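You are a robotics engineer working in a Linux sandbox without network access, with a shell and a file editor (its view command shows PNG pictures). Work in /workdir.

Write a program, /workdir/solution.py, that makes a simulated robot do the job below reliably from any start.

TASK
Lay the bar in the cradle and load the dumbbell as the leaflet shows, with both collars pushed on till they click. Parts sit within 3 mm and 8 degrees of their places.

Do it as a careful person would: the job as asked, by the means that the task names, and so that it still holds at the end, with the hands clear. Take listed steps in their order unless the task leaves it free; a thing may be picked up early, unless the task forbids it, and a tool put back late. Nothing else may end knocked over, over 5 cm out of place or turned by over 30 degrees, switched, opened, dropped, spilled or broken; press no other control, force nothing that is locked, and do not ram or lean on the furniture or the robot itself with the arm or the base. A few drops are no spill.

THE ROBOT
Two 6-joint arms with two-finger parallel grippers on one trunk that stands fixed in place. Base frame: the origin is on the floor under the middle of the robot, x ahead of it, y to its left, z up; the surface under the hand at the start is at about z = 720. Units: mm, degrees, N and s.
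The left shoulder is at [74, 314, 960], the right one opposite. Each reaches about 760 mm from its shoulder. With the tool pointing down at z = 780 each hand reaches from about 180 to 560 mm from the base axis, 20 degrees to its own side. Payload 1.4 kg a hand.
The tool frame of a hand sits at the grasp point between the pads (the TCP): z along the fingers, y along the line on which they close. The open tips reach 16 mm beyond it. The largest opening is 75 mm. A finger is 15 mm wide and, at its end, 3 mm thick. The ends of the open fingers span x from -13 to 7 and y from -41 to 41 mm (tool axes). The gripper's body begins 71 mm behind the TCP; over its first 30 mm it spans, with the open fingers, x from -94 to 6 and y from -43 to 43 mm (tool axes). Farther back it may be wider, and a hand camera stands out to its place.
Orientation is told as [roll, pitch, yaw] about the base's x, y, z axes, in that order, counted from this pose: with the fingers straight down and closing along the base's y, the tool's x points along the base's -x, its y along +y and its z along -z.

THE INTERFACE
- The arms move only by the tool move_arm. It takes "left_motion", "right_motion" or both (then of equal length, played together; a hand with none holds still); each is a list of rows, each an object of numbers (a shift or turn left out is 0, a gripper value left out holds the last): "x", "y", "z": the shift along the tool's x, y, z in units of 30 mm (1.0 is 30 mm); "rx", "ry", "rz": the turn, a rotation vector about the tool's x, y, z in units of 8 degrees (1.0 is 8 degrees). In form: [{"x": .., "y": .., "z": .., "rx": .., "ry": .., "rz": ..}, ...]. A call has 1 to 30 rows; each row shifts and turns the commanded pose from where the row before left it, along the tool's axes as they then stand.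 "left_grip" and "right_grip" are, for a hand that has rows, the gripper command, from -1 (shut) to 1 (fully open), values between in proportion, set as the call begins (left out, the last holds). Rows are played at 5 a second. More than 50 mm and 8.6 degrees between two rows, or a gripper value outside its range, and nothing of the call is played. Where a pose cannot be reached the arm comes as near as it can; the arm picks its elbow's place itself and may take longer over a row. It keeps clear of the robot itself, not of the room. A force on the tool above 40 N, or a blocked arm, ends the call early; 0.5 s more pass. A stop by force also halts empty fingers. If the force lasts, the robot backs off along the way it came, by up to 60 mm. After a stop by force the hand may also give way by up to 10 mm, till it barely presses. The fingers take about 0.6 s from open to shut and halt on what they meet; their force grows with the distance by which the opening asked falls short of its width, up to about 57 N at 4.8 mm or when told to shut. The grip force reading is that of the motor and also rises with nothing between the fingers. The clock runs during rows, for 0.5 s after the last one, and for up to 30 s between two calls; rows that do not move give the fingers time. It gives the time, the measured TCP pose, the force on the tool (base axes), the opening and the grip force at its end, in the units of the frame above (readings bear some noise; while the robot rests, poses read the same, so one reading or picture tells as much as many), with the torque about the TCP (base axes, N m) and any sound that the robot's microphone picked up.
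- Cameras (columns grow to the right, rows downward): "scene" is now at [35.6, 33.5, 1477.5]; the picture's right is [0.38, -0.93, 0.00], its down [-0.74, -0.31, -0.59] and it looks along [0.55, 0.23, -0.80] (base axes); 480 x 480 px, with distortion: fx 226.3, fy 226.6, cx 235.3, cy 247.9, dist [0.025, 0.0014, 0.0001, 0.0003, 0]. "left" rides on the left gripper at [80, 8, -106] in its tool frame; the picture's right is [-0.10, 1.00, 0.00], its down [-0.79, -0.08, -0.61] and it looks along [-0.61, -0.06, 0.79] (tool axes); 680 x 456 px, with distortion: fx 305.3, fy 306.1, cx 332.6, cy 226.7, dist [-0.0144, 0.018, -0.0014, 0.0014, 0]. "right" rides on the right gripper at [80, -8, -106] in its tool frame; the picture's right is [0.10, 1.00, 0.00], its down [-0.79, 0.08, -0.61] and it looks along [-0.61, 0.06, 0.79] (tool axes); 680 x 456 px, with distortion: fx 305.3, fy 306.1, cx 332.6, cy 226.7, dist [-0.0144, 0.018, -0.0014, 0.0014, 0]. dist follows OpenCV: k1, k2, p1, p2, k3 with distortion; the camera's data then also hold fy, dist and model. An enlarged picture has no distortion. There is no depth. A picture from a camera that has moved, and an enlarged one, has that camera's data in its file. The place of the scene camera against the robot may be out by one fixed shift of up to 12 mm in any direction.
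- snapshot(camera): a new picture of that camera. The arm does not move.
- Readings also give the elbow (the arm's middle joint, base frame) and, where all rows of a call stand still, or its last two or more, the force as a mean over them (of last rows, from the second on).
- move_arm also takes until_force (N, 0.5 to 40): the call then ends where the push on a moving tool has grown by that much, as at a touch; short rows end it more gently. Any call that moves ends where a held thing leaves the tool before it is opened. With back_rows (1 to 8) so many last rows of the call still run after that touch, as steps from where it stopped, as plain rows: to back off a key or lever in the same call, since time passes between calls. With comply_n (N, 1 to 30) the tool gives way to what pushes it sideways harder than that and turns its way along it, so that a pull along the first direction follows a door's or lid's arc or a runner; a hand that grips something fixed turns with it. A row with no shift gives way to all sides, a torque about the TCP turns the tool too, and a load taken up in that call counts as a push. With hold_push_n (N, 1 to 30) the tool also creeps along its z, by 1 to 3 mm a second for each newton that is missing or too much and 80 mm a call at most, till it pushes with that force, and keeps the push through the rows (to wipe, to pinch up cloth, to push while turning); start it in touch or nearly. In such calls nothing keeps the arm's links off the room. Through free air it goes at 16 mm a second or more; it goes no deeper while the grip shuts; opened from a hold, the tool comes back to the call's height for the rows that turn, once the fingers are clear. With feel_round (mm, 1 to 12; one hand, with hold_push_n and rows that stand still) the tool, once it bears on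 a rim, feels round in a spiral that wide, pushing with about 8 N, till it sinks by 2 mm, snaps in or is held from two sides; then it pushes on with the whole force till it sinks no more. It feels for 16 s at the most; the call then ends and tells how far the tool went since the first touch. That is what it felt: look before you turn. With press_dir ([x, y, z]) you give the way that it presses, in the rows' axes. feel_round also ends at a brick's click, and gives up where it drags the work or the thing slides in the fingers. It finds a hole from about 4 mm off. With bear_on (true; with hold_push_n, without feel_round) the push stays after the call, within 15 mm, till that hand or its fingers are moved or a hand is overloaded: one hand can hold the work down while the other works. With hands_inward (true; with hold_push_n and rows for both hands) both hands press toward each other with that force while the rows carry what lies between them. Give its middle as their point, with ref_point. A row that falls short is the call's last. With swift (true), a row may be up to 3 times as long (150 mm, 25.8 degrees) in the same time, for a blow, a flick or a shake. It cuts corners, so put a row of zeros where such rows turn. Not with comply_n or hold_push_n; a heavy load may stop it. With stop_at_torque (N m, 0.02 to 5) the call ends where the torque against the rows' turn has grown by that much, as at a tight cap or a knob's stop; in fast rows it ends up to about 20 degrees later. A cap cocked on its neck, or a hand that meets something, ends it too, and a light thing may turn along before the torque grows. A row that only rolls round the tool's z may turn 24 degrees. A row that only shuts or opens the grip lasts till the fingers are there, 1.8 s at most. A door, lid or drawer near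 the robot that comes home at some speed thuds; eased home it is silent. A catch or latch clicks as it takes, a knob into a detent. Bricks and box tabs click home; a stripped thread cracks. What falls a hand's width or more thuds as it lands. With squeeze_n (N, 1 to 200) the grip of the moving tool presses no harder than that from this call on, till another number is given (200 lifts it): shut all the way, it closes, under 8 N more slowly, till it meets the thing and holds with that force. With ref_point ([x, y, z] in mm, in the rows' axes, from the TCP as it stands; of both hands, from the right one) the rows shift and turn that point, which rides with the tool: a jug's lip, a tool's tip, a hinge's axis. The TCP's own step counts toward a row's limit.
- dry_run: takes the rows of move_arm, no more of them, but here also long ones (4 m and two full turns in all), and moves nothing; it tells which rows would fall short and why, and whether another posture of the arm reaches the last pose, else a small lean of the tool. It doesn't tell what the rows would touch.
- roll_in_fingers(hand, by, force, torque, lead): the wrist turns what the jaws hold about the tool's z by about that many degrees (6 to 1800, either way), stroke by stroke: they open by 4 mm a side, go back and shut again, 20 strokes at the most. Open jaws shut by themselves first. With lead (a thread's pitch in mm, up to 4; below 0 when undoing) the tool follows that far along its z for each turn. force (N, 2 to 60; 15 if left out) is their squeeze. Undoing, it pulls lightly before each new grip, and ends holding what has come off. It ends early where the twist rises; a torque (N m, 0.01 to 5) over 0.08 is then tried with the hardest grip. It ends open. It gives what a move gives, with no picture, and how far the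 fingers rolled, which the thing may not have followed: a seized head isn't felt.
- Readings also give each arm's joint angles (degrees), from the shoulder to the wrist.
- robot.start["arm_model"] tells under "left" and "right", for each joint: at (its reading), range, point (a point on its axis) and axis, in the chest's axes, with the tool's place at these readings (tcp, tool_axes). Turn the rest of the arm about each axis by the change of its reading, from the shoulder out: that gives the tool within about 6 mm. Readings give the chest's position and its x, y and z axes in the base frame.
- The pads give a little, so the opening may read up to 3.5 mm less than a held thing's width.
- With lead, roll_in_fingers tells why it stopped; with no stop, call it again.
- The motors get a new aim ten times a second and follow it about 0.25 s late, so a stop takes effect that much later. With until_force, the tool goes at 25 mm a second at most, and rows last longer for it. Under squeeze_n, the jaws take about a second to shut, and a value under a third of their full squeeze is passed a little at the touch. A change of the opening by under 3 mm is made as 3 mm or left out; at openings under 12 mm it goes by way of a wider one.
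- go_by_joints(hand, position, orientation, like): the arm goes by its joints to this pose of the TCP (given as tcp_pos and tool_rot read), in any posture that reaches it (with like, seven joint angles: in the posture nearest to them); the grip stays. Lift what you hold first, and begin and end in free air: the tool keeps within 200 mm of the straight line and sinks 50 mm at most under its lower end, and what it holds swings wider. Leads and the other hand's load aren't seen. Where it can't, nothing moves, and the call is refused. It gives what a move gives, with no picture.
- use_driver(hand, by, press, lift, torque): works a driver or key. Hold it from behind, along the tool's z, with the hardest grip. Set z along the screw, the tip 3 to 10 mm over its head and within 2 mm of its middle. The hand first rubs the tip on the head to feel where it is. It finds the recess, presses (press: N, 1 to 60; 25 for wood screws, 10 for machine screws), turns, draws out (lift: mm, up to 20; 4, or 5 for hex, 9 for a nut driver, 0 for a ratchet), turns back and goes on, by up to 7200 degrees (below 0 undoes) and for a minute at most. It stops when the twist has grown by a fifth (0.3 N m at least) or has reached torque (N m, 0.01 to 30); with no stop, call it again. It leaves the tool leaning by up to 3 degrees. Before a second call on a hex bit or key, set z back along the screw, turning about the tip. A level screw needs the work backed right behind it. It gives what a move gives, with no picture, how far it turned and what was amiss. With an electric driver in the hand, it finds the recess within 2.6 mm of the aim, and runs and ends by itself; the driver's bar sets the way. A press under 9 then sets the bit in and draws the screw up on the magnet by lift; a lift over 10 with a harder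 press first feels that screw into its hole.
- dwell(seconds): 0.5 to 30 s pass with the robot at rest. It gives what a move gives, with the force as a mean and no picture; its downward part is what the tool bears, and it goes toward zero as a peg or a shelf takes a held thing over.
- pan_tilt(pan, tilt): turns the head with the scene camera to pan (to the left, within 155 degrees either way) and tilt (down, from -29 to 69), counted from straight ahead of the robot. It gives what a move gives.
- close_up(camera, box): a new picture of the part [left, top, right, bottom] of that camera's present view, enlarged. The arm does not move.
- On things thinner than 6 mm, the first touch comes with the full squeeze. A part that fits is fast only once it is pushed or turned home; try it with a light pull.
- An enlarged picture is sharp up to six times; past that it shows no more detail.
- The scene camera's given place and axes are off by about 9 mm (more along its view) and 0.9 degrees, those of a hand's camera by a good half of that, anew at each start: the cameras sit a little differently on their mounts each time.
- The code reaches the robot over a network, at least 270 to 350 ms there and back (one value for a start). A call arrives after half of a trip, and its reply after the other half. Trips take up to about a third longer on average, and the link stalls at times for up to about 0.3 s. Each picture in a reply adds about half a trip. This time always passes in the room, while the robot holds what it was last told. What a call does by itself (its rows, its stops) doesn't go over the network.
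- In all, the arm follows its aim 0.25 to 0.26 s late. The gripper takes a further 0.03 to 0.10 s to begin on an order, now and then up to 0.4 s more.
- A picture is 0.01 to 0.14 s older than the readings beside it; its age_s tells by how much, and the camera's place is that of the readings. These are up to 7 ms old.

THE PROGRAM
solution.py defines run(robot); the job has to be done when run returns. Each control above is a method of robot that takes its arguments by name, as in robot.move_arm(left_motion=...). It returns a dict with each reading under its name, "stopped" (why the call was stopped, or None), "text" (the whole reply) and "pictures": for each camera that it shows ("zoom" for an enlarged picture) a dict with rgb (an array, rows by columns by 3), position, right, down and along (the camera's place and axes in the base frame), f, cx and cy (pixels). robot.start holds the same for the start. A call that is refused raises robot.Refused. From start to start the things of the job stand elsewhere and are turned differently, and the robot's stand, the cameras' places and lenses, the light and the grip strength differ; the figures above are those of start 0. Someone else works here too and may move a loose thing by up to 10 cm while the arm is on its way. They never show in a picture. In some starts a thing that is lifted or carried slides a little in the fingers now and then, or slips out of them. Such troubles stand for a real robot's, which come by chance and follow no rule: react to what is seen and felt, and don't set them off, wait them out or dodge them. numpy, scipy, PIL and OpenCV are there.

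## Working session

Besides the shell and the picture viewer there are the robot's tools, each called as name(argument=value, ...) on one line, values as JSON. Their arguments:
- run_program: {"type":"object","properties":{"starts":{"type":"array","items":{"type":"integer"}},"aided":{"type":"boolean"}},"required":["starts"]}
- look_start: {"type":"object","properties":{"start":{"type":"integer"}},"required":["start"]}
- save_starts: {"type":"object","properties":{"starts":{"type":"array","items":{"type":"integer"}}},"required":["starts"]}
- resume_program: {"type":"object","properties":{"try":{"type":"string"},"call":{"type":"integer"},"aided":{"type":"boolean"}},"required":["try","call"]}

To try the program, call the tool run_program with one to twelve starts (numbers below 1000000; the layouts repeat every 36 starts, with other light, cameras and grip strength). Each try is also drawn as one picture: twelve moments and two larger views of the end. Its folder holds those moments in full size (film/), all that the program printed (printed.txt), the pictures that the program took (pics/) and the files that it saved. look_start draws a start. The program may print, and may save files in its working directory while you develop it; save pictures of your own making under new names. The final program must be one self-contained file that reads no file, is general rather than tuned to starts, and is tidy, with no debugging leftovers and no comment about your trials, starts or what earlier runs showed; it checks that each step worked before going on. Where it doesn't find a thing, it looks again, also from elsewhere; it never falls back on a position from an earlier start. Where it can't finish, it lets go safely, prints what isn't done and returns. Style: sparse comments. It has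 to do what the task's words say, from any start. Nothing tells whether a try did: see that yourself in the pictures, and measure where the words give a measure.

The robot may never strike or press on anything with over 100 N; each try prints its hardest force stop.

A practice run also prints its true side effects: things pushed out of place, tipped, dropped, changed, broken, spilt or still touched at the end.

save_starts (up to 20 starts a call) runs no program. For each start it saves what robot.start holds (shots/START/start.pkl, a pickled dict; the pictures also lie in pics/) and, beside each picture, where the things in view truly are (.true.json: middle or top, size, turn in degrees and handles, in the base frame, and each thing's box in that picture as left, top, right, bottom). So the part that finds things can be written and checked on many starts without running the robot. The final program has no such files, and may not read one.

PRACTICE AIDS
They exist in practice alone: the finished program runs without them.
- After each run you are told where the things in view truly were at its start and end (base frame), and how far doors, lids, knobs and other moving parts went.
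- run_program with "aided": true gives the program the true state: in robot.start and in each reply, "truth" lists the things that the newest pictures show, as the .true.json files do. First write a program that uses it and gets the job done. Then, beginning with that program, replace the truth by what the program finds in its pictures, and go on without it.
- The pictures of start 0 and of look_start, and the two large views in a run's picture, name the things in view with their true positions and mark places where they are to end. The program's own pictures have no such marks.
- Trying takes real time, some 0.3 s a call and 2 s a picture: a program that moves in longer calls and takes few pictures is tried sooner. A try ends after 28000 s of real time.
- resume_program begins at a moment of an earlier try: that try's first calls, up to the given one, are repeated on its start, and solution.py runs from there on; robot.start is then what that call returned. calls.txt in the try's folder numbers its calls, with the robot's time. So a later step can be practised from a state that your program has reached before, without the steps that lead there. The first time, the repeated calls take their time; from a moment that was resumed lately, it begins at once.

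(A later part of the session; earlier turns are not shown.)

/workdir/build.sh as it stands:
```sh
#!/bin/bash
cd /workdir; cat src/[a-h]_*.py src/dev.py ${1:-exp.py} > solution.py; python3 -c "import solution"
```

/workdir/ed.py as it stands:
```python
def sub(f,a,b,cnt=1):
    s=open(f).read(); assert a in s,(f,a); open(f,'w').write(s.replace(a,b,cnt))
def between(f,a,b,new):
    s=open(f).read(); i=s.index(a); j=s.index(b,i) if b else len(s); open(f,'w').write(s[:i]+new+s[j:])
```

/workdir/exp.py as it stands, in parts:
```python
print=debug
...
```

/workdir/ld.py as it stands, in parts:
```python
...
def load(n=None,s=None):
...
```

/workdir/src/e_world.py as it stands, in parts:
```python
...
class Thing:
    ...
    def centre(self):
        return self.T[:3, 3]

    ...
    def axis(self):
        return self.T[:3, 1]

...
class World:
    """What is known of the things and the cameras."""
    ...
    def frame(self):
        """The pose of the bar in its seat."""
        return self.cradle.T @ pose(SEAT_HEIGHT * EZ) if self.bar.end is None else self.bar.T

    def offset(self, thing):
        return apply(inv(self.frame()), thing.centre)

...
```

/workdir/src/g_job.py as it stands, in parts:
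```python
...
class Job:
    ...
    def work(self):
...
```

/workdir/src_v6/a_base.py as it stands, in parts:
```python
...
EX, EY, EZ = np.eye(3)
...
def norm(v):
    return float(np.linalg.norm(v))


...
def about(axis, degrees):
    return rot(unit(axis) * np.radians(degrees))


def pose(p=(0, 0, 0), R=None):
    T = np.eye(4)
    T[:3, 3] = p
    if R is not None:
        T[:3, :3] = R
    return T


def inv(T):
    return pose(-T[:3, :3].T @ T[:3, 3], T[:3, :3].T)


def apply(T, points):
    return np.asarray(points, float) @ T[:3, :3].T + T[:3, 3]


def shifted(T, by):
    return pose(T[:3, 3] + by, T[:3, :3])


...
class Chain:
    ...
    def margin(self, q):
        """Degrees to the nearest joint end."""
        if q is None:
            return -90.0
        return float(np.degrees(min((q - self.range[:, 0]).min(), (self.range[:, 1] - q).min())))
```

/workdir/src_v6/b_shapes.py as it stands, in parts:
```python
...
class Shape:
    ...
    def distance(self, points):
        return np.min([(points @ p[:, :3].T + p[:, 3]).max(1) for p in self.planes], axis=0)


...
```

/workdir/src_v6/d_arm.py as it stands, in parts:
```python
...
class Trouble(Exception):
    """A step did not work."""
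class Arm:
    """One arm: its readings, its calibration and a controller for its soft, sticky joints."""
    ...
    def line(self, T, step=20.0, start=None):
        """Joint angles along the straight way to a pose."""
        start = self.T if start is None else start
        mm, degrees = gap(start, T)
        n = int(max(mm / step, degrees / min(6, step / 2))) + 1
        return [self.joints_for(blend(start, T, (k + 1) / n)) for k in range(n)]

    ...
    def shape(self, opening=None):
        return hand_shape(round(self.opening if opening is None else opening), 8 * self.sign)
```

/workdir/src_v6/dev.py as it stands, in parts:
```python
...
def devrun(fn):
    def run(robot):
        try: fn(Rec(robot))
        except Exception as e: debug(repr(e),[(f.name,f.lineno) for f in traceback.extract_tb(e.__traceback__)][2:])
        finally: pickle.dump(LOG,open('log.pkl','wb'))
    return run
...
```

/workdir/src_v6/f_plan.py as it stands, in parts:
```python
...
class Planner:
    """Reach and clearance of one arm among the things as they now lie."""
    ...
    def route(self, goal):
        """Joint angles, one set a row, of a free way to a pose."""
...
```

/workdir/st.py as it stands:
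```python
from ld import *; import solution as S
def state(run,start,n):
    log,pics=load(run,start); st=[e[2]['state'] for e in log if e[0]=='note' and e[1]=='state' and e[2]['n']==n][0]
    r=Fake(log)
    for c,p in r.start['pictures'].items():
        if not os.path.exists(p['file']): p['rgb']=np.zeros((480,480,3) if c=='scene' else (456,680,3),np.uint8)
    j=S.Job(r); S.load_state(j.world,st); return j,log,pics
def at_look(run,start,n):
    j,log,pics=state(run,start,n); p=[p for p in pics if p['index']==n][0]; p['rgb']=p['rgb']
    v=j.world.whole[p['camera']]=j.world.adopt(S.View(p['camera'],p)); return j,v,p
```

```bash
cd /workdir && cat > mc.py <<'E'
import os; os.environ['OMP_NUM_THREADS']=os.environ['OPENBLAS_NUM_THREADS']='1'
from st import *
import sys,time,multiprocessing as mp,traceback
cv2.setNumThreads(1)
D=sorted(glob.glob('runs/037_*')+glob.glob('runs/038_*')+glob.glob('runs/044_*')+glob.glob('runs/046_*')+glob.glob('runs/047_*'))
key=lambda d:(int(d[5:8]),int(d.split('start')[1]))
BY={}
for d in D: BY.setdefault(key(d)[1]%36,[]).append(key(d))
OUT=[]
def follow(a,path,opening=None,free=True):
    m=min(a.chain.margin(q) for q in path)
    if m<-1: OUT.append('margin %d %s'%(m,'/'.join(f.name for f in traceback.extract_stack()[-4:-1])))
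    a.q=np.clip(path[-1],*a.chain.range.T)
    if opening is not None: a.opening=min(opening,75)
def grip(a,opening,rows=4):
    h=sys._getframe(1).f_locals.get('hold') or (a.held and a.held.hold)
    a.opening=min(opening,75) if opening else round(h.width-0.5,1)
S.Arm.follow=follow; S.Arm.grip=grip; S.Arm.send=lambda *a:None; S.Arm.take_command=lambda a:None
S.World.look=lambda *a:True; S.World.take=lambda *a:None
for f in ('observe','observe_fingers','register'): setattr(S.World,f,lambda *a:True)
S.Job.survey=lambda j:None
def debug(*a):
    if a[0]=='TROUBLE': OUT.append(a[1]+'@'+'/'.join(f.name for f in traceback.extract_tb(sys.exc_info()[2])[2:-1]))
    if a[0]=='plan': OUT.append('%s%d'%(a[1][0],a[3]))
S.debug=debug
def do(seed,mode=None):
    mode=mode or sys.argv[3]
    rng=np.random.default_rng(seed); del OUT[:]; t0=time.time()
    run,s=BY[seed%36][rng.integers(len(BY[seed%36]))]; log,_=load(run,s); sts=[e[2] for e in log if e[0]=='note' and e[1]=='state']
    j,_,_=state(run,s,sts[5]['n']); w=j.world
    r2=key(D[rng.integers(len(D))]); log2,_=load(*r2); j2,_,_=state(*r2,[e[2]['n'] for e in log2 if e[0]=='note' and e[1]=='state'][-1])
    for a,b in zip(j.arms,j2.arms):
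        a.base.value=b.base.value; a.offsets.value=j2.left.offsets.value*rng.choice([-1,1],6); a.flex.value=j2.left.flex.value; a.q=b.q
    for c in w.parts[S.COLLAR]:
        p=min(w.parts[S.BLUE]+w.parts[S.YELLOW],key=lambda p:S.norm(p.centre-c.centre)); c.block.value=c.slot.block.value=S.pose(c.centre,p.T[:3,:3])
    sh=rng.normal(size=3)*[4,4,0]
    for t in w.things: t.block.value=S.shifted(t.T,sh)
    info=''
    if mode!='plain':
        t=w.bar if mode=='bar' else w.marks[1+rng.integers(6)]; T0=t.T
        for _ in range(500):
            if mode=='bar':
                a=rng.uniform(0,360); T=S.pose(T0[:3,3]+S.about(S.EZ,a)@S.EX*rng.uniform(40,100),S.about(S.EZ,rng.uniform(-30,30))@T0[:3,:3])
            else:
                c=T0[:3,3]+(w.cradle.centre-T0[:3,3])*rng.uniform(0,1.3)+rng.normal(size=3)*55
                flat=rng.random()<(0.5 if t.kind is S.COLLAR else 0.9)
                T=S.pose([*c[:2],720+(t.kind.half if flat else t.kind.radius)],S.about(S.EZ,rng.uniform(0,360))@S.about(S.EX,90*flat))
            if all(o.kind.shape.distance(S.apply(S.inv(o.T)@T,t.kind.shape.few)).min()>(25 if o.name=='slot' else 2) for o in w.things if o is not t): break
        t.block.value=T; t.in_slot=False; info=f'{t.name} {w.offset(t).round()} {t.centre.round()} {t.axis.round(1)}'
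    try: j.work(); res='ok'
    except S.Trouble as e: res='FAIL'
    except Exception as e: res='CRASH '+traceback.format_exc()[-300:]
    return f'{seed} L{seed%36} {res} {time.time()-t0:.0f}s {info} '+' '.join(dict.fromkeys(OUT) if res!='ok' else OUT)
if __name__=='__main__':
    for r in mp.Pool(2).imap(do,range(int(sys.argv[1]),int(sys.argv[2]))): print(r,flush=True)
E
timeout 570 python3 mc.py 0 72 plain > tmp/mc_plain.txt; cut -c1-330 tmp/mc_plain.txt
```

```text
0 L0 CRASH a, self.table, self.gloss)))
               ~~~~~~~~^^^^^^^^^^^^^^^^^^^^^^^^^^^^^^^^^^^^^^^^^^^^^
  File "/workdir/solution.py", line 314, in likeness
    u, v, w = np.moveaxis(c - table, -1, 0)
                          ~~^~~~~~~
TypeError: unsupported operand type(s) for -: 'float' and 'NoneType'
 9s  l0 l1 r5
1 L1 CRASH a, self.table, self.gloss)))
               ~~~~~~~~^^^^^^^^^^^^^^^^^^^^^^^^^^^^^^^^^^^^^^^^^^^^^
  File "/workdir/solution.py", line 314, in likeness
    u, v, w = np.moveaxis(c - table, -1, 0)
                          ~~^~~~~~~
TypeError: unsupported operand type(s) for -: 'float' and 'NoneType'
 9s  l3 l1 l0 l2
2 L2 CRASH a, self.table, self.gloss)))
               ~~~~~~~~^^^^^^^^^^^^^^^^^^^^^^^^^^^^^^^^^^^^^^^^^^^^^
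  File "/workdir/solution.py", line 314, in likeness
    u, v, w = np.moveaxis(c - table, -1, 0)
                          ~~^~~~~~~
TypeError: unsupported operand type(s) for -: 'float' and 'NoneType'
 11s  l5 l2 l0 l1 l3 r7
3 L3 CRASH a, self.table, self.gloss)))
               ~~~~~~~~^^^^^^^^^^^^^^^^^^^^^^^^^^^^^^^^^^^^^^^^^^^^^
  File "/workdir/solution.py", line 314, in likeness
    u, v, w = np.moveaxis(c - table, -1, 0)
                          ~~^~~~~~~
TypeError: unsupported operand type(s) for -: 'float' and 'NoneType'
 13s  l7 l1 l0 r203 r6 r4
4 L4 CRASH a, self.table, self.gloss)))
               ~~~~~~~~^^^^^^^^^^^^^^^^^^^^^^^^^^^^^^^^^^^^^^^^^^^^^
  File "/workdir/solution.py", line 314, in likeness
    u, v, w = np.moveaxis(c - table, -1, 0)
                          ~~^~~~~~~
TypeError: unsupported operand type(s) for -: 'float' and 'NoneType'
 9s  l1 l2 l0 l5
5 L5 CRASH a, self.table, self.gloss)))
               ~~~~~~~~^^^^^^^^^^^^^^^^^^^^^^^^^^^^^^^^^^^^^^^^^^^^^
  File "/workdir/solution.py", line 314, in likeness
    u, v, w = np.moveaxis(c - table, -1, 0)
                          ~~^~~~~~~
TypeError: unsupported operand type(s) for -: 'float' and 'NoneType'
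 12s  l3 l1 l0 r3 l4 r8
6 L6 CRASH a, self.table, self.gloss)))
               ~~~~~~~~^^^^^^^^^^^^^^^^^^^^^^^^^^^^^^^^^^^^^^^^^^^^^
  File "/workdir/solution.py", line 314, in likeness
    u, v, w = np.moveaxis(c - table, -1, 0)
                          ~~^~~~~~~
TypeError: unsupported operand type(s) for -: 'float' and 'NoneType'
 12s  l2 l1 l0 l3
7 L7 CRASH a, self.table, self.gloss)))
               ~~~~~~~~^^^^^^^^^^^^^^^^^^^^^^^^^^^^^^^^^^^^^^^^^^^^^
  File "/workdir/solution.py", line 314, in likeness
    u, v, w = np.moveaxis(c - table, -1, 0)
                          ~~^~~~~~~
TypeError: unsupported operand type(s) for -: 'float' and 'NoneType'
 13s  l10 l0 l3 r3 r1
8 L8 CRASH a, self.table, self.gloss)))
               ~~~~~~~~^^^^^^^^^^^^^^^^^^^^^^^^^^^^^^^^^^^^^^^^^^^^^
  File "/workdir/solution.py", line 314, in likeness
    u, v, w = np.moveaxis(c - table, -1, 0)
                          ~~^~~~~~~
TypeError: unsupported operand type(s) for -: 'float' and 'NoneType'
 12s  l14 l0 l1 r5
9 L9 CRASH a, self.table, self.gloss)))
               ~~~~~~~~^^^^^^^^^^^^^^^^^^^^^^^^^^^^^^^^^^^^^^^^^^^^^
  File "/workdir/solution.py", line 314, in likeness
    u, v, w = np.moveaxis(c - table, -1, 0)
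                          ~~^~~~~~~
TypeError: unsupported operand type(s) for -: 'float' and 'NoneType'
 11s  l1 l0 l2 r4
10 L10 CRASH a, self.table, self.gloss)))
               ~~~~~~~~^^^^^^^^^^^^^^^^^^^^^^^^^^^^^^^^^^^^^^^^^^^^^
  File "/workdir/solution.py", line 314, in likeness
    u, v, w = np.moveaxis(c - table, -1, 0)
                          ~~^~~~~~~
TypeError: unsupported operand type(s) for -: 'float' and 'NoneType'
 13s  l0 l3 l2 r3 r1 l5
11 L11 CRASH a, self.table, self.gloss)))
               ~~~~~~~~^^^^^^^^^^^^^^^^^^^^^^^^^^^^^^^^^^^^^^^^^^^^^
  File "/workdir/solution.py", line 314, in likeness
    u, v, w = np.moveaxis(c - table, -1, 0)
                          ~~^~~~~~~
TypeError: unsupported operand type(s) for -: 'float' and 'NoneType'
 11s  l0 l1 r4
12 L12 CRASH a, self.table, self.gloss)))
               ~~~~~~~~^^^^^^^^^^^^^^^^^^^^^^^^^^^^^^^^^^^^^^^^^^^^^
  File "/workdir/solution.py", line 314, in likeness
    u, v, w = np.moveaxis(c - table, -1, 0)
                          ~~^~~~~~~
TypeError: unsupported operand type(s) for -: 'float' and 'NoneType'
 12s  l0 l1 l2 r4
13 L13 CRASH a, self.table, self.gloss)))
               ~~~~~~~~^^^^^^^^^^^^^^^^^^^^^^^^^^^^^^^^^^^^^^^^^^^^^
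  File "/workdir/solution.py", line 314, in likeness
    u, v, w = np.moveaxis(c - table, -1, 0)
                          ~~^~~~~~~
TypeError: unsupported operand type(s) for -: 'float' and 'NoneType'
 12s  l0 l1 l3
14 L14 CRASH a, self.table, self.gloss)))
               ~~~~~~~~^^^^^^^^^^^^^^^^^^^^^^^^^^^^^^^^^^^^^^^^^^^^^
  File "/workdir/solution.py", line 314, in likeness
    u, v, w = np.moveaxis(c - table, -1, 0)
                          ~~^~~~~~~
TypeError: unsupported operand type(s) for -: 'float' and 'NoneType'
 10s  l0 l1 l2 r3 l4
15 L15 CRASH a, self.table, self.gloss)))
               ~~~~~~~~^^^^^^^^^^^^^^^^^^^^^^^^^^^^^^^^^^^^^^^^^^^^^
  File "/workdir/solution.py", line 314, in likeness
    u, v, w = np.moveaxis(c - table, -1, 0)
                          ~~^~~~~~~
TypeError: unsupported operand type(s) for -: 'float' and 'NoneType'
 9s  l1 l0 l2
16 L16 CRASH a, self.table, self.gloss)))
               ~~~~~~~~^^^^^^^^^^^^^^^^^^^^^^^^^^^^^^^^^^^^^^^^^^^^^
  File "/workdir/solution.py", line 314, in likeness
    u, v, w = np.moveaxis(c - table, -1, 0)
                          ~~^~~~~~~
TypeError: unsupported operand type(s) for -: 'float' and 'NoneType'
 11s  l0 l1 l3 r4
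17 L17 CRASH a, self.table, self.gloss)))
               ~~~~~~~~^^^^^^^^^^^^^^^^^^^^^^^^^^^^^^^^^^^^^^^^^^^^^
  File "/workdir/solution.py", line 314, in likeness
    u, v, w = np.moveaxis(c - table, -1, 0)
                          ~~^~~~~~~
TypeError: unsupported operand type(s) for -: 'float' and 'NoneType'
 19s  l27 l0 l1 r4
18 L18 CRASH a, self.table, self.gloss)))
               ~~~~~~~~^^^^^^^^^^^^^^^^^^^^^^^^^^^^^^^^^^^^^^^^^^^^^
  File "/workdir/solution.py", line 314, in likeness
    u, v, w = np.moveaxis(c - table, -1, 0)
                          ~~^~~~~~~
TypeError: unsupported operand type(s) for -: 'float' and 'NoneType'
 10s  l6 l1 l0 r3 l4 r4
19 L19 ok 14s  l11 l0 l0 l0 r3 l3 r10
20 L20 CRASH a, self.table, self.gloss)))
               ~~~~~~~~^^^^^^^^^^^^^^^^^^^^^^^^^^^^^^^^^^^^^^^^^^^^^
  File "/workdir/solution.py", line 314, in likeness
    u, v, w = np.moveaxis(c - table, -1, 0)
                          ~~^~~~~~~
TypeError: unsupported operand type(s) for -: 'float' and 'NoneType'
 11s  l8 l0 l2 r4
21 L21 CRASH a, self.table, self.gloss)))
               ~~~~~~~~^^^^^^^^^^^^^^^^^^^^^^^^^^^^^^^^^^^^^^^^^^^^^
  File "/workdir/solution.py", line 314, in likeness
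    u, v, w = np.moveaxis(c - table, -1, 0)
                          ~~^~~~~~~
TypeError: unsupported operand type(s) for -: 'float' and 'NoneType'
 13s  l3 l2 l0 l5 r5 l4
22 L22 CRASH a, self.table, self.gloss)))
               ~~~~~~~~^^^^^^^^^^^^^^^^^^^^^^^^^^^^^^^^^^^^^^^^^^^^^
  File "/workdir/solution.py", line 314, in likeness
    u, v, w = np.moveaxis(c - table, -1, 0)
                          ~~^~~~~~~
TypeError: unsupported operand type(s) for -: 'float' and 'NoneType'
 10s  l3 l0 l1 r6
23 L23 CRASH a, self.table, self.gloss)))
               ~~~~~~~~^^^^^^^^^^^^^^^^^^^^^^^^^^^^^^^^^^^^^^^^^^^^^
  File "/workdir/solution.py", line 314, in likeness
    u, v, w = np.moveaxis(c - table, -1, 0)
                          ~~^~~~~~~
TypeError: unsupported operand type(s) for -: 'float' and 'NoneType'
 15s  l15 l1 l0 l3 r4 l4
24 L24 CRASH a, self.table, self.gloss)))
               ~~~~~~~~^^^^^^^^^^^^^^^^^^^^^^^^^^^^^^^^^^^^^^^^^^^^^
  File "/workdir/solution.py", line 314, in likeness
    u, v, w = np.moveaxis(c - table, -1, 0)
                          ~~^~~~~~~
TypeError: unsupported operand type(s) for -: 'float' and 'NoneType'
 13s  l24 l4 l2 l6 r5
25 L25 CRASH a, self.table, self.gloss)))
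               ~~~~~~~~^^^^^^^^^^^^^^^^^^^^^^^^^^^^^^^^^^^^^^^^^^^^^
  File "/workdir/solution.py", line 314, in likeness
    u, v, w = np.moveaxis(c - table, -1, 0)
                          ~~^~~~~~~
TypeError: unsupported operand type(s) for -: 'float' and 'NoneType'
 9s  l0
26 L26 CRASH a, self.table, self.gloss)))
               ~~~~~~~~^^^^^^^^^^^^^^^^^^^^^^^^^^^^^^^^^^^^^^^^^^^^^
  File "/workdir/solution.py", line 314, in likeness
    u, v, w = np.moveaxis(c - table, -1, 0)
                          ~~^~~~~~~
TypeError: unsupported operand type(s) for -: 'float' and 'NoneType'
 8s  l0 l1 l2 r9
27 L27 CRASH a, self.table, self.gloss)))
               ~~~~~~~~^^^^^^^^^^^^^^^^^^^^^^^^^^^^^^^^^^^^^^^^^^^^^
  File "/workdir/solution.py", line 314, in likeness
    u, v, w = np.moveaxis(c - table, -1, 0)
                          ~~^~~~~~~
TypeError: unsupported operand type(s) for -: 'float' and 'NoneType'
 11s  l0 l1 r3 l4
28 L28 CRASH a, self.table, self.gloss)))
               ~~~~~~~~^^^^^^^^^^^^^^^^^^^^^^^^^^^^^^^^^^^^^^^^^^^^^
  File "/workdir/solution.py", line 314, in likeness
    u, v, w = np.moveaxis(c - table, -1, 0)
                          ~~^~~~~~~
TypeError: unsupported operand type(s) for -: 'float' and 'NoneType'
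 11s  l1 l0
29 L29 CRASH a, self.table, self.gloss)))
               ~~~~~~~~^^^^^^^^^^^^^^^^^^^^^^^^^^^^^^^^^^^^^^^^^^^^^
  File "/workdir/solution.py", line 314, in likeness
    u, v, w = np.moveaxis(c - table, -1, 0)
                          ~~^~~~~~~
TypeError: unsupported operand type(s) for -: 'float' and 'NoneType'
 16s  l22 l9 l1 l4 r5 r4
30 L30 CRASH a, self.table, self.gloss)))
               ~~~~~~~~^^^^^^^^^^^^^^^^^^^^^^^^^^^^^^^^^^^^^^^^^^^^^
  File "/workdir/solution.py", line 314, in likeness
    u, v, w = np.moveaxis(c - table, -1, 0)
                          ~~^~~~~~~
TypeError: unsupported operand type(s) for -: 'float' and 'NoneType'
 10s  l0 l2 l1 l3
31 L31 CRASH a, self.table, self.gloss)))
               ~~~~~~~~^^^^^^^^^^^^^^^^^^^^^^^^^^^^^^^^^^^^^^^^^^^^^
  File "/workdir/solution.py", line 314, in likeness
    u, v, w = np.moveaxis(c - table, -1, 0)
                          ~~^~~~~~~
TypeError: unsupported operand type(s) for -: 'float' and 'NoneType'
 11s  l8 l0 l1
32 L32 CRASH a, self.table, self.gloss)))
               ~~~~~~~~^^^^^^^^^^^^^^^^^^^^^^^^^^^^^^^^^^^^^^^^^^^^^
  File "/workdir/solution.py", line 314, in likeness
    u, v, w = np.moveaxis(c - table, -1, 0)
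                          ~~^~~~~~~
TypeError: unsupported operand type(s) for -: 'float' and 'NoneType'
 10s  l0 l2 l1 l3 r4
33 L33 CRASH a, self.table, self.gloss)))
               ~~~~~~~~^^^^^^^^^^^^^^^^^^^^^^^^^^^^^^^^^^^^^^^^^^^^^
  File "/workdir/solution.py", line 314, in likeness
    u, v, w = np.moveaxis(c - table, -1, 0)
                          ~~^~~~~~~
TypeError: unsupported operand type(s) for -: 'float' and 'NoneType'
 8s  l0 l1 l2
34 L34 CRASH a, self.table, self.gloss)))
               ~~~~~~~~^^^^^^^^^^^^^^^^^^^^^^^^^^^^^^^^^^^^^^^^^^^^^
  File "/workdir/solution.py", line 314, in likeness
    u, v, w = np.moveaxis(c - table, -1, 0)
                          ~~^~~~~~~
TypeError: unsupported operand type(s) for -: 'float' and 'NoneType'
 10s  l4 l1 l0 l2 r5
35 L35 CRASH a, self.table, self.gloss)))
               ~~~~~~~~^^^^^^^^^^^^^^^^^^^^^^^^^^^^^^^^^^^^^^^^^^^^^
  File "/workdir/solution.py", line 314, in likeness
    u, v, w = np.moveaxis(c - table, -1, 0)
                          ~~^~~~~~~
TypeError: unsupported operand type(s) for -: 'float' and 'NoneType'
 15s  l39 l4 l1 l3 r5 r4
36 L0 CRASH a, self.table, self.gloss)))
               ~~~~~~~~^^^^^^^^^^^^^^^^^^^^^^^^^^^^^^^^^^^^^^^^^^^^^
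  File "/workdir/solution.py", line 314, in likeness
    u, v, w = np.moveaxis(c - table, -1, 0)
                          ~~^~~~~~~
TypeError: unsupported operand type(s) for -: 'float' and 'NoneType'
 8s  l0 l1 l4
37 L1 CRASH a, self.table, self.gloss)))
               ~~~~~~~~^^^^^^^^^^^^^^^^^^^^^^^^^^^^^^^^^^^^^^^^^^^^^
  File "/workdir/solution.py", line 314, in likeness
    u, v, w = np.moveaxis(c - table, -1, 0)
                          ~~^~~~~~~
TypeError: unsupported operand type(s) for -: 'float' and 'NoneType'
 8s  l2 l1 l0 l3
38 L2 CRASH a, self.table, self.gloss)))
               ~~~~~~~~^^^^^^^^^^^^^^^^^^^^^^^^^^^^^^^^^^^^^^^^^^^^^
  File "/workdir/solution.py", line 314, in likeness
    u, v, w = np.moveaxis(c - table, -1, 0)
                          ~~^~~~~~~
TypeError: unsupported operand type(s) for -: 'float' and 'NoneType'
 8s  l5 l2 l0 l1 l3
39 L3 CRASH a, self.table, self.gloss)))
               ~~~~~~~~^^^^^^^^^^^^^^^^^^^^^^^^^^^^^^^^^^^^^^^^^^^^^
  File "/workdir/solution.py", line 314, in likeness
    u, v, w = np.moveaxis(c - table, -1, 0)
                          ~~^~~~~~~
TypeError: unsupported operand type(s) for -: 'float' and 'NoneType'
 13s  l7 l1 l0 r203 r6 r4
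40 L4 CRASH a, self.table, self.gloss)))
               ~~~~~~~~^^^^^^^^^^^^^^^^^^^^^^^^^^^^^^^^^^^^^^^^^^^^^
  File "/workdir/solution.py", line 314, in likeness
    u, v, w = np.moveaxis(c - table, -1, 0)
                          ~~^~~~~~~
TypeError: unsupported operand type(s) for -: 'float' and 'NoneType'
 8s  l1 l0 l2 l4
41 L5 CRASH a, self.table, self.gloss)))
               ~~~~~~~~^^^^^^^^^^^^^^^^^^^^^^^^^^^^^^^^^^^^^^^^^^^^^
  File "/workdir/solution.py", line 314, in likeness
    u, v, w = np.moveaxis(c - table, -1, 0)
                          ~~^~~~~~~
TypeError: unsupported operand type(s) for -: 'float' and 'NoneType'
 11s  l3 l1 l0 r3 l4 r11
42 L6 CRASH a, self.table, self.gloss)))
               ~~~~~~~~^^^^^^^^^^^^^^^^^^^^^^^^^^^^^^^^^^^^^^^^^^^^^
  File "/workdir/solution.py", line 314, in likeness
    u, v, w = np.moveaxis(c - table, -1, 0)
                          ~~^~~~~~~
TypeError: unsupported operand type(s) for -: 'float' and 'NoneType'
 12s  l2 l1 l0 l3
43 L7 CRASH a, self.table, self.gloss)))
               ~~~~~~~~^^^^^^^^^^^^^^^^^^^^^^^^^^^^^^^^^^^^^^^^^^^^^
  File "/workdir/solution.py", line 314, in likeness
    u, v, w = np.moveaxis(c - table, -1, 0)
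                          ~~^~~~~~~
TypeError: unsupported operand type(s) for -: 'float' and 'NoneType'
 14s  l10 l0 r3 r1
44 L8 CRASH a, self.table, self.gloss)))
               ~~~~~~~~^^^^^^^^^^^^^^^^^^^^^^^^^^^^^^^^^^^^^^^^^^^^^
  File "/workdir/solution.py", line 314, in likeness
    u, v, w = np.moveaxis(c - table, -1, 0)
                          ~~^~~~~~~
TypeError: unsupported operand type(s) for -: 'float' and 'NoneType'
 12s  l14 l0 r5
45 L9 CRASH a, self.table, self.gloss)))
               ~~~~~~~~^^^^^^^^^^^^^^^^^^^^^^^^^^^^^^^^^^^^^^^^^^^^^
  File "/workdir/solution.py", line 314, in likeness
    u, v, w = np.moveaxis(c - table, -1, 0)
                          ~~^~~~~~~
TypeError: unsupported operand type(s) for -: 'float' and 'NoneType'
 11s  l1 l2 l0 l3 r4
46 L10 CRASH a, self.table, self.gloss)))
               ~~~~~~~~^^^^^^^^^^^^^^^^^^^^^^^^^^^^^^^^^^^^^^^^^^^^^
  File "/workdir/solution.py", line 314, in likeness
    u, v, w = np.moveaxis(c - table, -1, 0)
                          ~~^~~~~~~
TypeError: unsupported operand type(s) for -: 'float' and 'NoneType'
 12s  l0 l2 r3 r1 l6
47 L11 CRASH a, self.table, self.gloss)))
               ~~~~~~~~^^^^^^^^^^^^^^^^^^^^^^^^^^^^^^^^^^^^^^^^^^^^^
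  File "/workdir/solution.py", line 314, in likeness
    u, v, w = np.moveaxis(c - table, -1, 0)
                          ~~^~~~~~~
TypeError: unsupported operand type(s) for -: 'float' and 'NoneType'
 10s  l0 r4
48 L12 CRASH a, self.table, self.gloss)))
               ~~~~~~~~^^^^^^^^^^^^^^^^^^^^^^^^^^^^^^^^^^^^^^^^^^^^^
  File "/workdir/solution.py", line 314, in likeness
    u, v, w = np.moveaxis(c - table, -1, 0)
                          ~~^~~~~~~
TypeError: unsupported operand type(s) for -: 'float' and 'NoneType'
 10s  l0 l1 l2 r4
49 L13 CRASH a, self.table, self.gloss)))
               ~~~~~~~~^^^^^^^^^^^^^^^^^^^^^^^^^^^^^^^^^^^^^^^^^^^^^
  File "/workdir/solution.py", line 314, in likeness
    u, v, w = np.moveaxis(c - table, -1, 0)
                          ~~^~~~~~~
TypeError: unsupported operand type(s) for -: 'float' and 'NoneType'
 14s  l24 l1 l0 l4
50 L14 CRASH a, self.table, self.gloss)))
               ~~~~~~~~^^^^^^^^^^^^^^^^^^^^^^^^^^^^^^^^^^^^^^^^^^^^^
  File "/workdir/solution.py", line 314, in likeness
    u, v, w = np.moveaxis(c - table, -1, 0)
                          ~~^~~~~~~
TypeError: unsupported operand type(s) for -: 'float' and 'NoneType'
 10s  l0 l1 l2 r3 l4 r9
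51 L15 CRASH a, self.table, self.gloss)))
               ~~~~~~~~^^^^^^^^^^^^^^^^^^^^^^^^^^^^^^^^^^^^^^^^^^^^^
  File "/workdir/solution.py", line 314, in likeness
    u, v, w = np.moveaxis(c - table, -1, 0)
                          ~~^~~~~~~
TypeError: unsupported operand type(s) for -: 'float' and 'NoneType'
 8s  l2 l1 l0
52 L16 CRASH a, self.table, self.gloss)))
               ~~~~~~~~^^^^^^^^^^^^^^^^^^^^^^^^^^^^^^^^^^^^^^^^^^^^^
  File "/workdir/solution.py", line 314, in likeness
    u, v, w = np.moveaxis(c - table, -1, 0)
                          ~~^~~~~~~
TypeError: unsupported operand type(s) for -: 'float' and 'NoneType'
 10s  l0 l1 l2 r4
53 L17 CRASH a, self.table, self.gloss)))
               ~~~~~~~~^^^^^^^^^^^^^^^^^^^^^^^^^^^^^^^^^^^^^^^^^^^^^
  File "/workdir/solution.py", line 314, in likeness
    u, v, w = np.moveaxis(c - table, -1, 0)
                          ~~^~~~~~~
TypeError: unsupported operand type(s) for -: 'float' and 'NoneType'
 18s  l27 l0 l1 r4
54 L18 CRASH a, self.table, self.gloss)))
               ~~~~~~~~^^^^^^^^^^^^^^^^^^^^^^^^^^^^^^^^^^^^^^^^^^^^^
  File "/workdir/solution.py", line 314, in likeness
    u, v, w = np.moveaxis(c - table, -1, 0)
                          ~~^~~~~~~
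TypeError: unsupported operand type(s) for -: 'float' and 'NoneType'
 9s  l5 l2 l0 l1 r3 l4
55 L19 ok 14s  l11 l0 l0 l0 l2 l0 r10
56 L20 CRASH a, self.table, self.gloss)))
               ~~~~~~~~^^^^^^^^^^^^^^^^^^^^^^^^^^^^^^^^^^^^^^^^^^^^^
  File "/workdir/solution.py", line 314, in likeness
    u, v, w = np.moveaxis(c - table, -1, 0)
                          ~~^~~~~~~
TypeError: unsupported operand type(s) for -: 'float' and 'NoneType'
 11s  l8 l0 l2 r6
57 L21 CRASH a, self.table, self.gloss)))
               ~~~~~~~~^^^^^^^^^^^^^^^^^^^^^^^^^^^^^^^^^^^^^^^^^^^^^
  File "/workdir/solution.py", line 314, in likeness
    u, v, w = np.moveaxis(c - table, -1, 0)
                          ~~^~~~~~~
TypeError: unsupported operand type(s) for -: 'float' and 'NoneType'
 15s  l2 l0 l4 r5
58 L22 CRASH a, self.table, self.gloss)))
               ~~~~~~~~^^^^^^^^^^^^^^^^^^^^^^^^^^^^^^^^^^^^^^^^^^^^^
  File "/workdir/solution.py", line 314, in likeness
    u, v, w = np.moveaxis(c - table, -1, 0)
                          ~~^~~~~~~
TypeError: unsupported operand type(s) for -: 'float' and 'NoneType'
 11s  l3 l0 r7
59 L23 CRASH a, self.table, self.gloss)))
               ~~~~~~~~^^^^^^^^^^^^^^^^^^^^^^^^^^^^^^^^^^^^^^^^^^^^^
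  File "/workdir/solution.py", line 314, in likeness
    u, v, w = np.moveaxis(c - table, -1, 0)
                          ~~^~~~~~~
TypeError: unsupported operand type(s) for -: 'float' and 'NoneType'
 17s  l16 l1 l0 l4 r4 r8
60 L24 CRASH a, self.table, self.gloss)))
               ~~~~~~~~^^^^^^^^^^^^^^^^^^^^^^^^^^^^^^^^^^^^^^^^^^^^^
  File "/workdir/solution.py", line 314, in likeness
    u, v, w = np.moveaxis(c - table, -1, 0)
                          ~~^~~~~~~
TypeError: unsupported operand type(s) for -: 'float' and 'NoneType'
 13s  l24 l4 l2 l6 r5
61 L25 CRASH a, self.table, self.gloss)))
               ~~~~~~~~^^^^^^^^^^^^^^^^^^^^^^^^^^^^^^^^^^^^^^^^^^^^^
  File "/workdir/solution.py", line 314, in likeness
    u, v, w = np.moveaxis(c - table, -1, 0)
                          ~~^~~~~~~
TypeError: unsupported operand type(s) for -: 'float' and 'NoneType'
 9s  l0 l1
62 L26 CRASH a, self.table, self.gloss)))
               ~~~~~~~~^^^^^^^^^^^^^^^^^^^^^^^^^^^^^^^^^^^^^^^^^^^^^
  File "/workdir/solution.py", line 314, in likeness
    u, v, w = np.moveaxis(c - table, -1, 0)
                          ~~^~~~~~~
TypeError: unsupported operand type(s) for -: 'float' and 'NoneType'
 9s  l0 l1 l2 r8
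63 L27 CRASH a, self.table, self.gloss)))
               ~~~~~~~~^^^^^^^^^^^^^^^^^^^^^^^^^^^^^^^^^^^^^^^^^^^^^
  File "/workdir/solution.py", line 314, in likeness
    u, v, w = np.moveaxis(c - table, -1, 0)
                          ~~^~~~~~~
TypeError: unsupported operand type(s) for -: 'float' and 'NoneType'
 10s  l0 l1 l3
64 L28 CRASH a, self.table, self.gloss)))
               ~~~~~~~~^^^^^^^^^^^^^^^^^^^^^^^^^^^^^^^^^^^^^^^^^^^^^
  File "/workdir/solution.py", line 314, in likeness
    u, v, w = np.moveaxis(c - table, -1, 0)
                          ~~^~~~~~~
TypeError: unsupported operand type(s) for -: 'float' and 'NoneType'
 10s  l1 l0
65 L29 CRASH a, self.table, self.gloss)))
               ~~~~~~~~^^^^^^^^^^^^^^^^^^^^^^^^^^^^^^^^^^^^^^^^^^^^^
  File "/workdir/solution.py", line 314, in likeness
    u, v, w = np.moveaxis(c - table, -1, 0)
                          ~~^~~~~~~
TypeError: unsupported operand type(s) for -: 'float' and 'NoneType'
 17s  l21 l8 l1 l4 r5 r4
66 L30 CRASH a, self.table, self.gloss)))
               ~~~~~~~~^^^^^^^^^^^^^^^^^^^^^^^^^^^^^^^^^^^^^^^^^^^^^
  File "/workdir/solution.py", line 314, in likeness
    u, v, w = np.moveaxis(c - table, -1, 0)
                          ~~^~~~~~~
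TypeError: unsupported operand type(s) for -: 'float' and 'NoneType'
 10s  l0 l1 l3
67 L31 CRASH a, self.table, self.gloss)))
               ~~~~~~~~^^^^^^^^^^^^^^^^^^^^^^^^^^^^^^^^^^^^^^^^^^^^^
  File "/workdir/solution.py", line 314, in likeness
    u, v, w = np.moveaxis(c - table, -1, 0)
                          ~~^~~~~~~
TypeError: unsupported operand type(s) for -: 'float' and 'NoneType'
 11s  l8 l0 l1 l2
68 L32 CRASH a, self.table, self.gloss)))
               ~~~~~~~~^^^^^^^^^^^^^^^^^^^^^^^^^^^^^^^^^^^^^^^^^^^^^
  File "/workdir/solution.py", line 314, in likeness
    u, v, w = np.moveaxis(c - table, -1, 0)
                          ~~^~~~~~~
TypeError: unsupported operand type(s) for -: 'float' and 'NoneType'
 10s  l0 l1 l3 r4
69 L33 CRASH a, self.table, self.gloss)))
               ~~~~~~~~^^^^^^^^^^^^^^^^^^^^^^^^^^^^^^^^^^^^^^^^^^^^^
  File "/workdir/solution.py", line 314, in likeness
    u, v, w = np.moveaxis(c - table, -1, 0)
                          ~~^~~~~~~
TypeError: unsupported operand type(s) for -: 'float' and 'NoneType'
 8s  l0 l1
70 L34 CRASH a, self.table, self.gloss)))
               ~~~~~~~~^^^^^^^^^^^^^^^^^^^^^^^^^^^^^^^^^^^^^^^^^^^^^
  File "/workdir/solution.py", line 314, in likeness
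    u, v, w = np.moveaxis(c - table, -1, 0)
                          ~~^~~~~~~
TypeError: unsupported operand type(s) for -: 'float' and 'NoneType'
 12s  l4 l1 l0 l2 r5
71 L35 CRASH a, self.table, self.gloss)))
               ~~~~~~~~^^^^^^^^^^^^^^^^^^^^^^^^^^^^^^^^^^^^^^^^^^^^^
  File "/workdir/solution.py", line 314, in likeness
    u, v, w = np.moveaxis(c - table, -1, 0)
                          ~~^~~~~~~
TypeError: unsupported operand type(s) for -: 'float' and 'NoneType'
 19s  l38 l4 l1 l3 r6 r4
```

```bash
cd /workdir && python3 - <<'E'
from ed import *
sub('mc.py',"    info=''\n","    info=''\n    for t in w.things: t.support=1\n")
sub('mc.py',"traceback.format_exc()[-300:]","repr(e)[:60]+str([f.name for f in traceback.extract_tb(e.__traceback__)][3:])")
E
cat > mcs.sh <<'E'
echo "$(grep -c ' ok ' $1) ok of $(wc -l < $1)"; grep -E "FAIL|CRASH|@|margin" $1 | cut -c1-${2:-260} | head -${3:-14}
E
(python3 mc.py 0 72 plain > tmp/mc_plain.txt; python3 mc.py 100 208 bar > tmp/mc_bar.txt; python3 mc.py 300 408 drop > tmp/mc_drop.txt; for f in plain bar drop; do sh mcs.sh tmp/mc_$f.txt; done) 2>&1 | tail -50
```

```text
Still running in the background as job /tmp/bash_jobs.1000/8f032b527840 (pid 10265).
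```

```bash
cd /workdir && for f in plain bar drop; do sh mcs.sh tmp/mc_$f.txt; done
```

```text
72 ok of 72
107 ok of 108
146 L2 FAIL 60s bar [  5.  21. -42.] [619. 213. 746.] [-1.  0. -0.] l459 'the bar cannot be gripped as it lies')@mount/pick r481 r478 l462
85 ok of 99
312 L24 FAIL 39s blue plate [  -6. -120.  -61.] [624.  29. 727.] [ 0. -0.  1.] l23 l465 'the blue plate cannot be gripped as it lies')@mount/pick r471 r468 l468
318 L30 FAIL 37s collar [ -3.  93. -57.] [554. 236. 731.] [-0. -0.  1.] l0 l1 l2 l453 'the collar cannot be gripped as it lies')@mount/pick r478 r475 l456
321 L33 FAIL 28s collar [  8. -87. -57.] [577. 160. 731.] [ 0. -0.  1.] l0 l1 l457 'the collar cannot be gripped as it lies')@mount/pick r475 r472 l460
323 L35 FAIL 45s yellow plate [  33. -112.  -63.] [652. -11. 726.] [-0. -0.  1.] l38 l4 l1 l470 'the yellow plate cannot be gripped as it lies')@mount/pick r472 r469 l473
324 L0 FAIL 19s yellow plate [ 81.  23. -31.] [605. 277. 757.] [-1.   0.2  0. ] l0 l457 'the yellow plate cannot be gripped as it lies')@mount/pick r484 r481 l460
333 L9 FAIL 38s collar [ 13. -86. -57.] [535.   3. 731.] [-0.  0.  1.] l1 l0 l2 l459 'the collar cannot be gripped as it lies')@mount/pick r462 r459 l462
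340 L16 FAIL 37s collar [ 23. 104. -46.] [498. 200. 742.] [ 0.6 -0.8  0. ] l0 l1 l2 l448 'the collar cannot be gripped as it lies')@mount/pick r472 r469 l451
354 L30 FAIL 32s collar [  54. -110.  -46.] [622.  28. 742.] [ 1. -0.  0.] l0 l2 l1 l3 l465 'the collar cannot be gripped as it lies')@mount/pick r470 r467 l468
356 L32 FAIL 29s collar [ 98. -65. -57.] [610.  28. 731.] [-0.  0.  1.] l0 l1 l2 l464 'the collar cannot be gripped as it lies')@mount/pick r470 r467 l467
362 L2 FAIL 35s blue plate [  -1. -121.  -61.] [620.  74. 727.] [ 0. -0.  1.] l5 l463 'the blue plate cannot be gripped as it lies')@mount/pick r473 r470 l466
365 L5 FAIL 55s yellow plate [  -5. -109.  -63.] [478. -14. 726.] [ 0. -0.  1.] l3 l1 l0 l456 'the yellow plate cannot be gripped as it lies')@mount/pick r457 r454 l459
371 L11 FAIL 17s yellow plate [ -8. 133. -63.] [460. 219. 726.] [ 0. -0.  1.] l0 l1 l272 'the right arm cannot reach [437. 228. 804.]')@mount/thread/line_up/settle/line r38
385 L25 FAIL 27s collar [-23. -89. -57.] [494. 151. 731.] [-0.  0.  1.] l0 l1 l450 'the collar cannot be gripped as it lies')@mount/pick r468 r465 l453
389 L29 FAIL 42s blue plate [ -6. 124. -61.] [618. 174. 727.] [ 0. -0.  1.] l21 l460 'the blue plate cannot be gripped as it lies')@mount/pick r479 r476 l463
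```

```bash
cd /workdir && cat > exp4.py <<'E'
print=debug
def _inject():
    travel=Job.travel
    def dropping(job,a,T,*x):
        h=int(abs(job.robot.start['left_tcp_pos'][0])*10+abs(job.robot.start['right_tcp_pos'][1])*10)
        done=job.__dict__.setdefault('tested',[]); t=a.held
        if not t or t.kind in done or t.kind not in job.world.parts or sys._getframe(1).f_code.co_name!='thread': return travel(job,a,T,*x)
        o=apply(inv(job.world.frame())@T,t.block.value[:3,3]); h+=len(done)*7
        if abs(o[0])>20 or sum(p.home for p in job.world.parts[t.kind])<h//3%2: return travel(job,a,T,*x)
        done.append(t.kind)
        path=Planner(job.world,a).route(T); k=len(path)+(-7,-2,5)[h%3]; path+=a.line(shifted(T,-o[2]*EZ),6,T); k=max(k,1)
        a.follow(path[:k]); debug('DROP',t.name,job.world.offset(t)); a.follow(path[k-1:k+4],opening=a.opening+7); raise Trouble('test drop')
    Job.travel=dropping
_inject()
run=devrun(run)
E
./build.sh exp4.py
```

```text
(no output)
```

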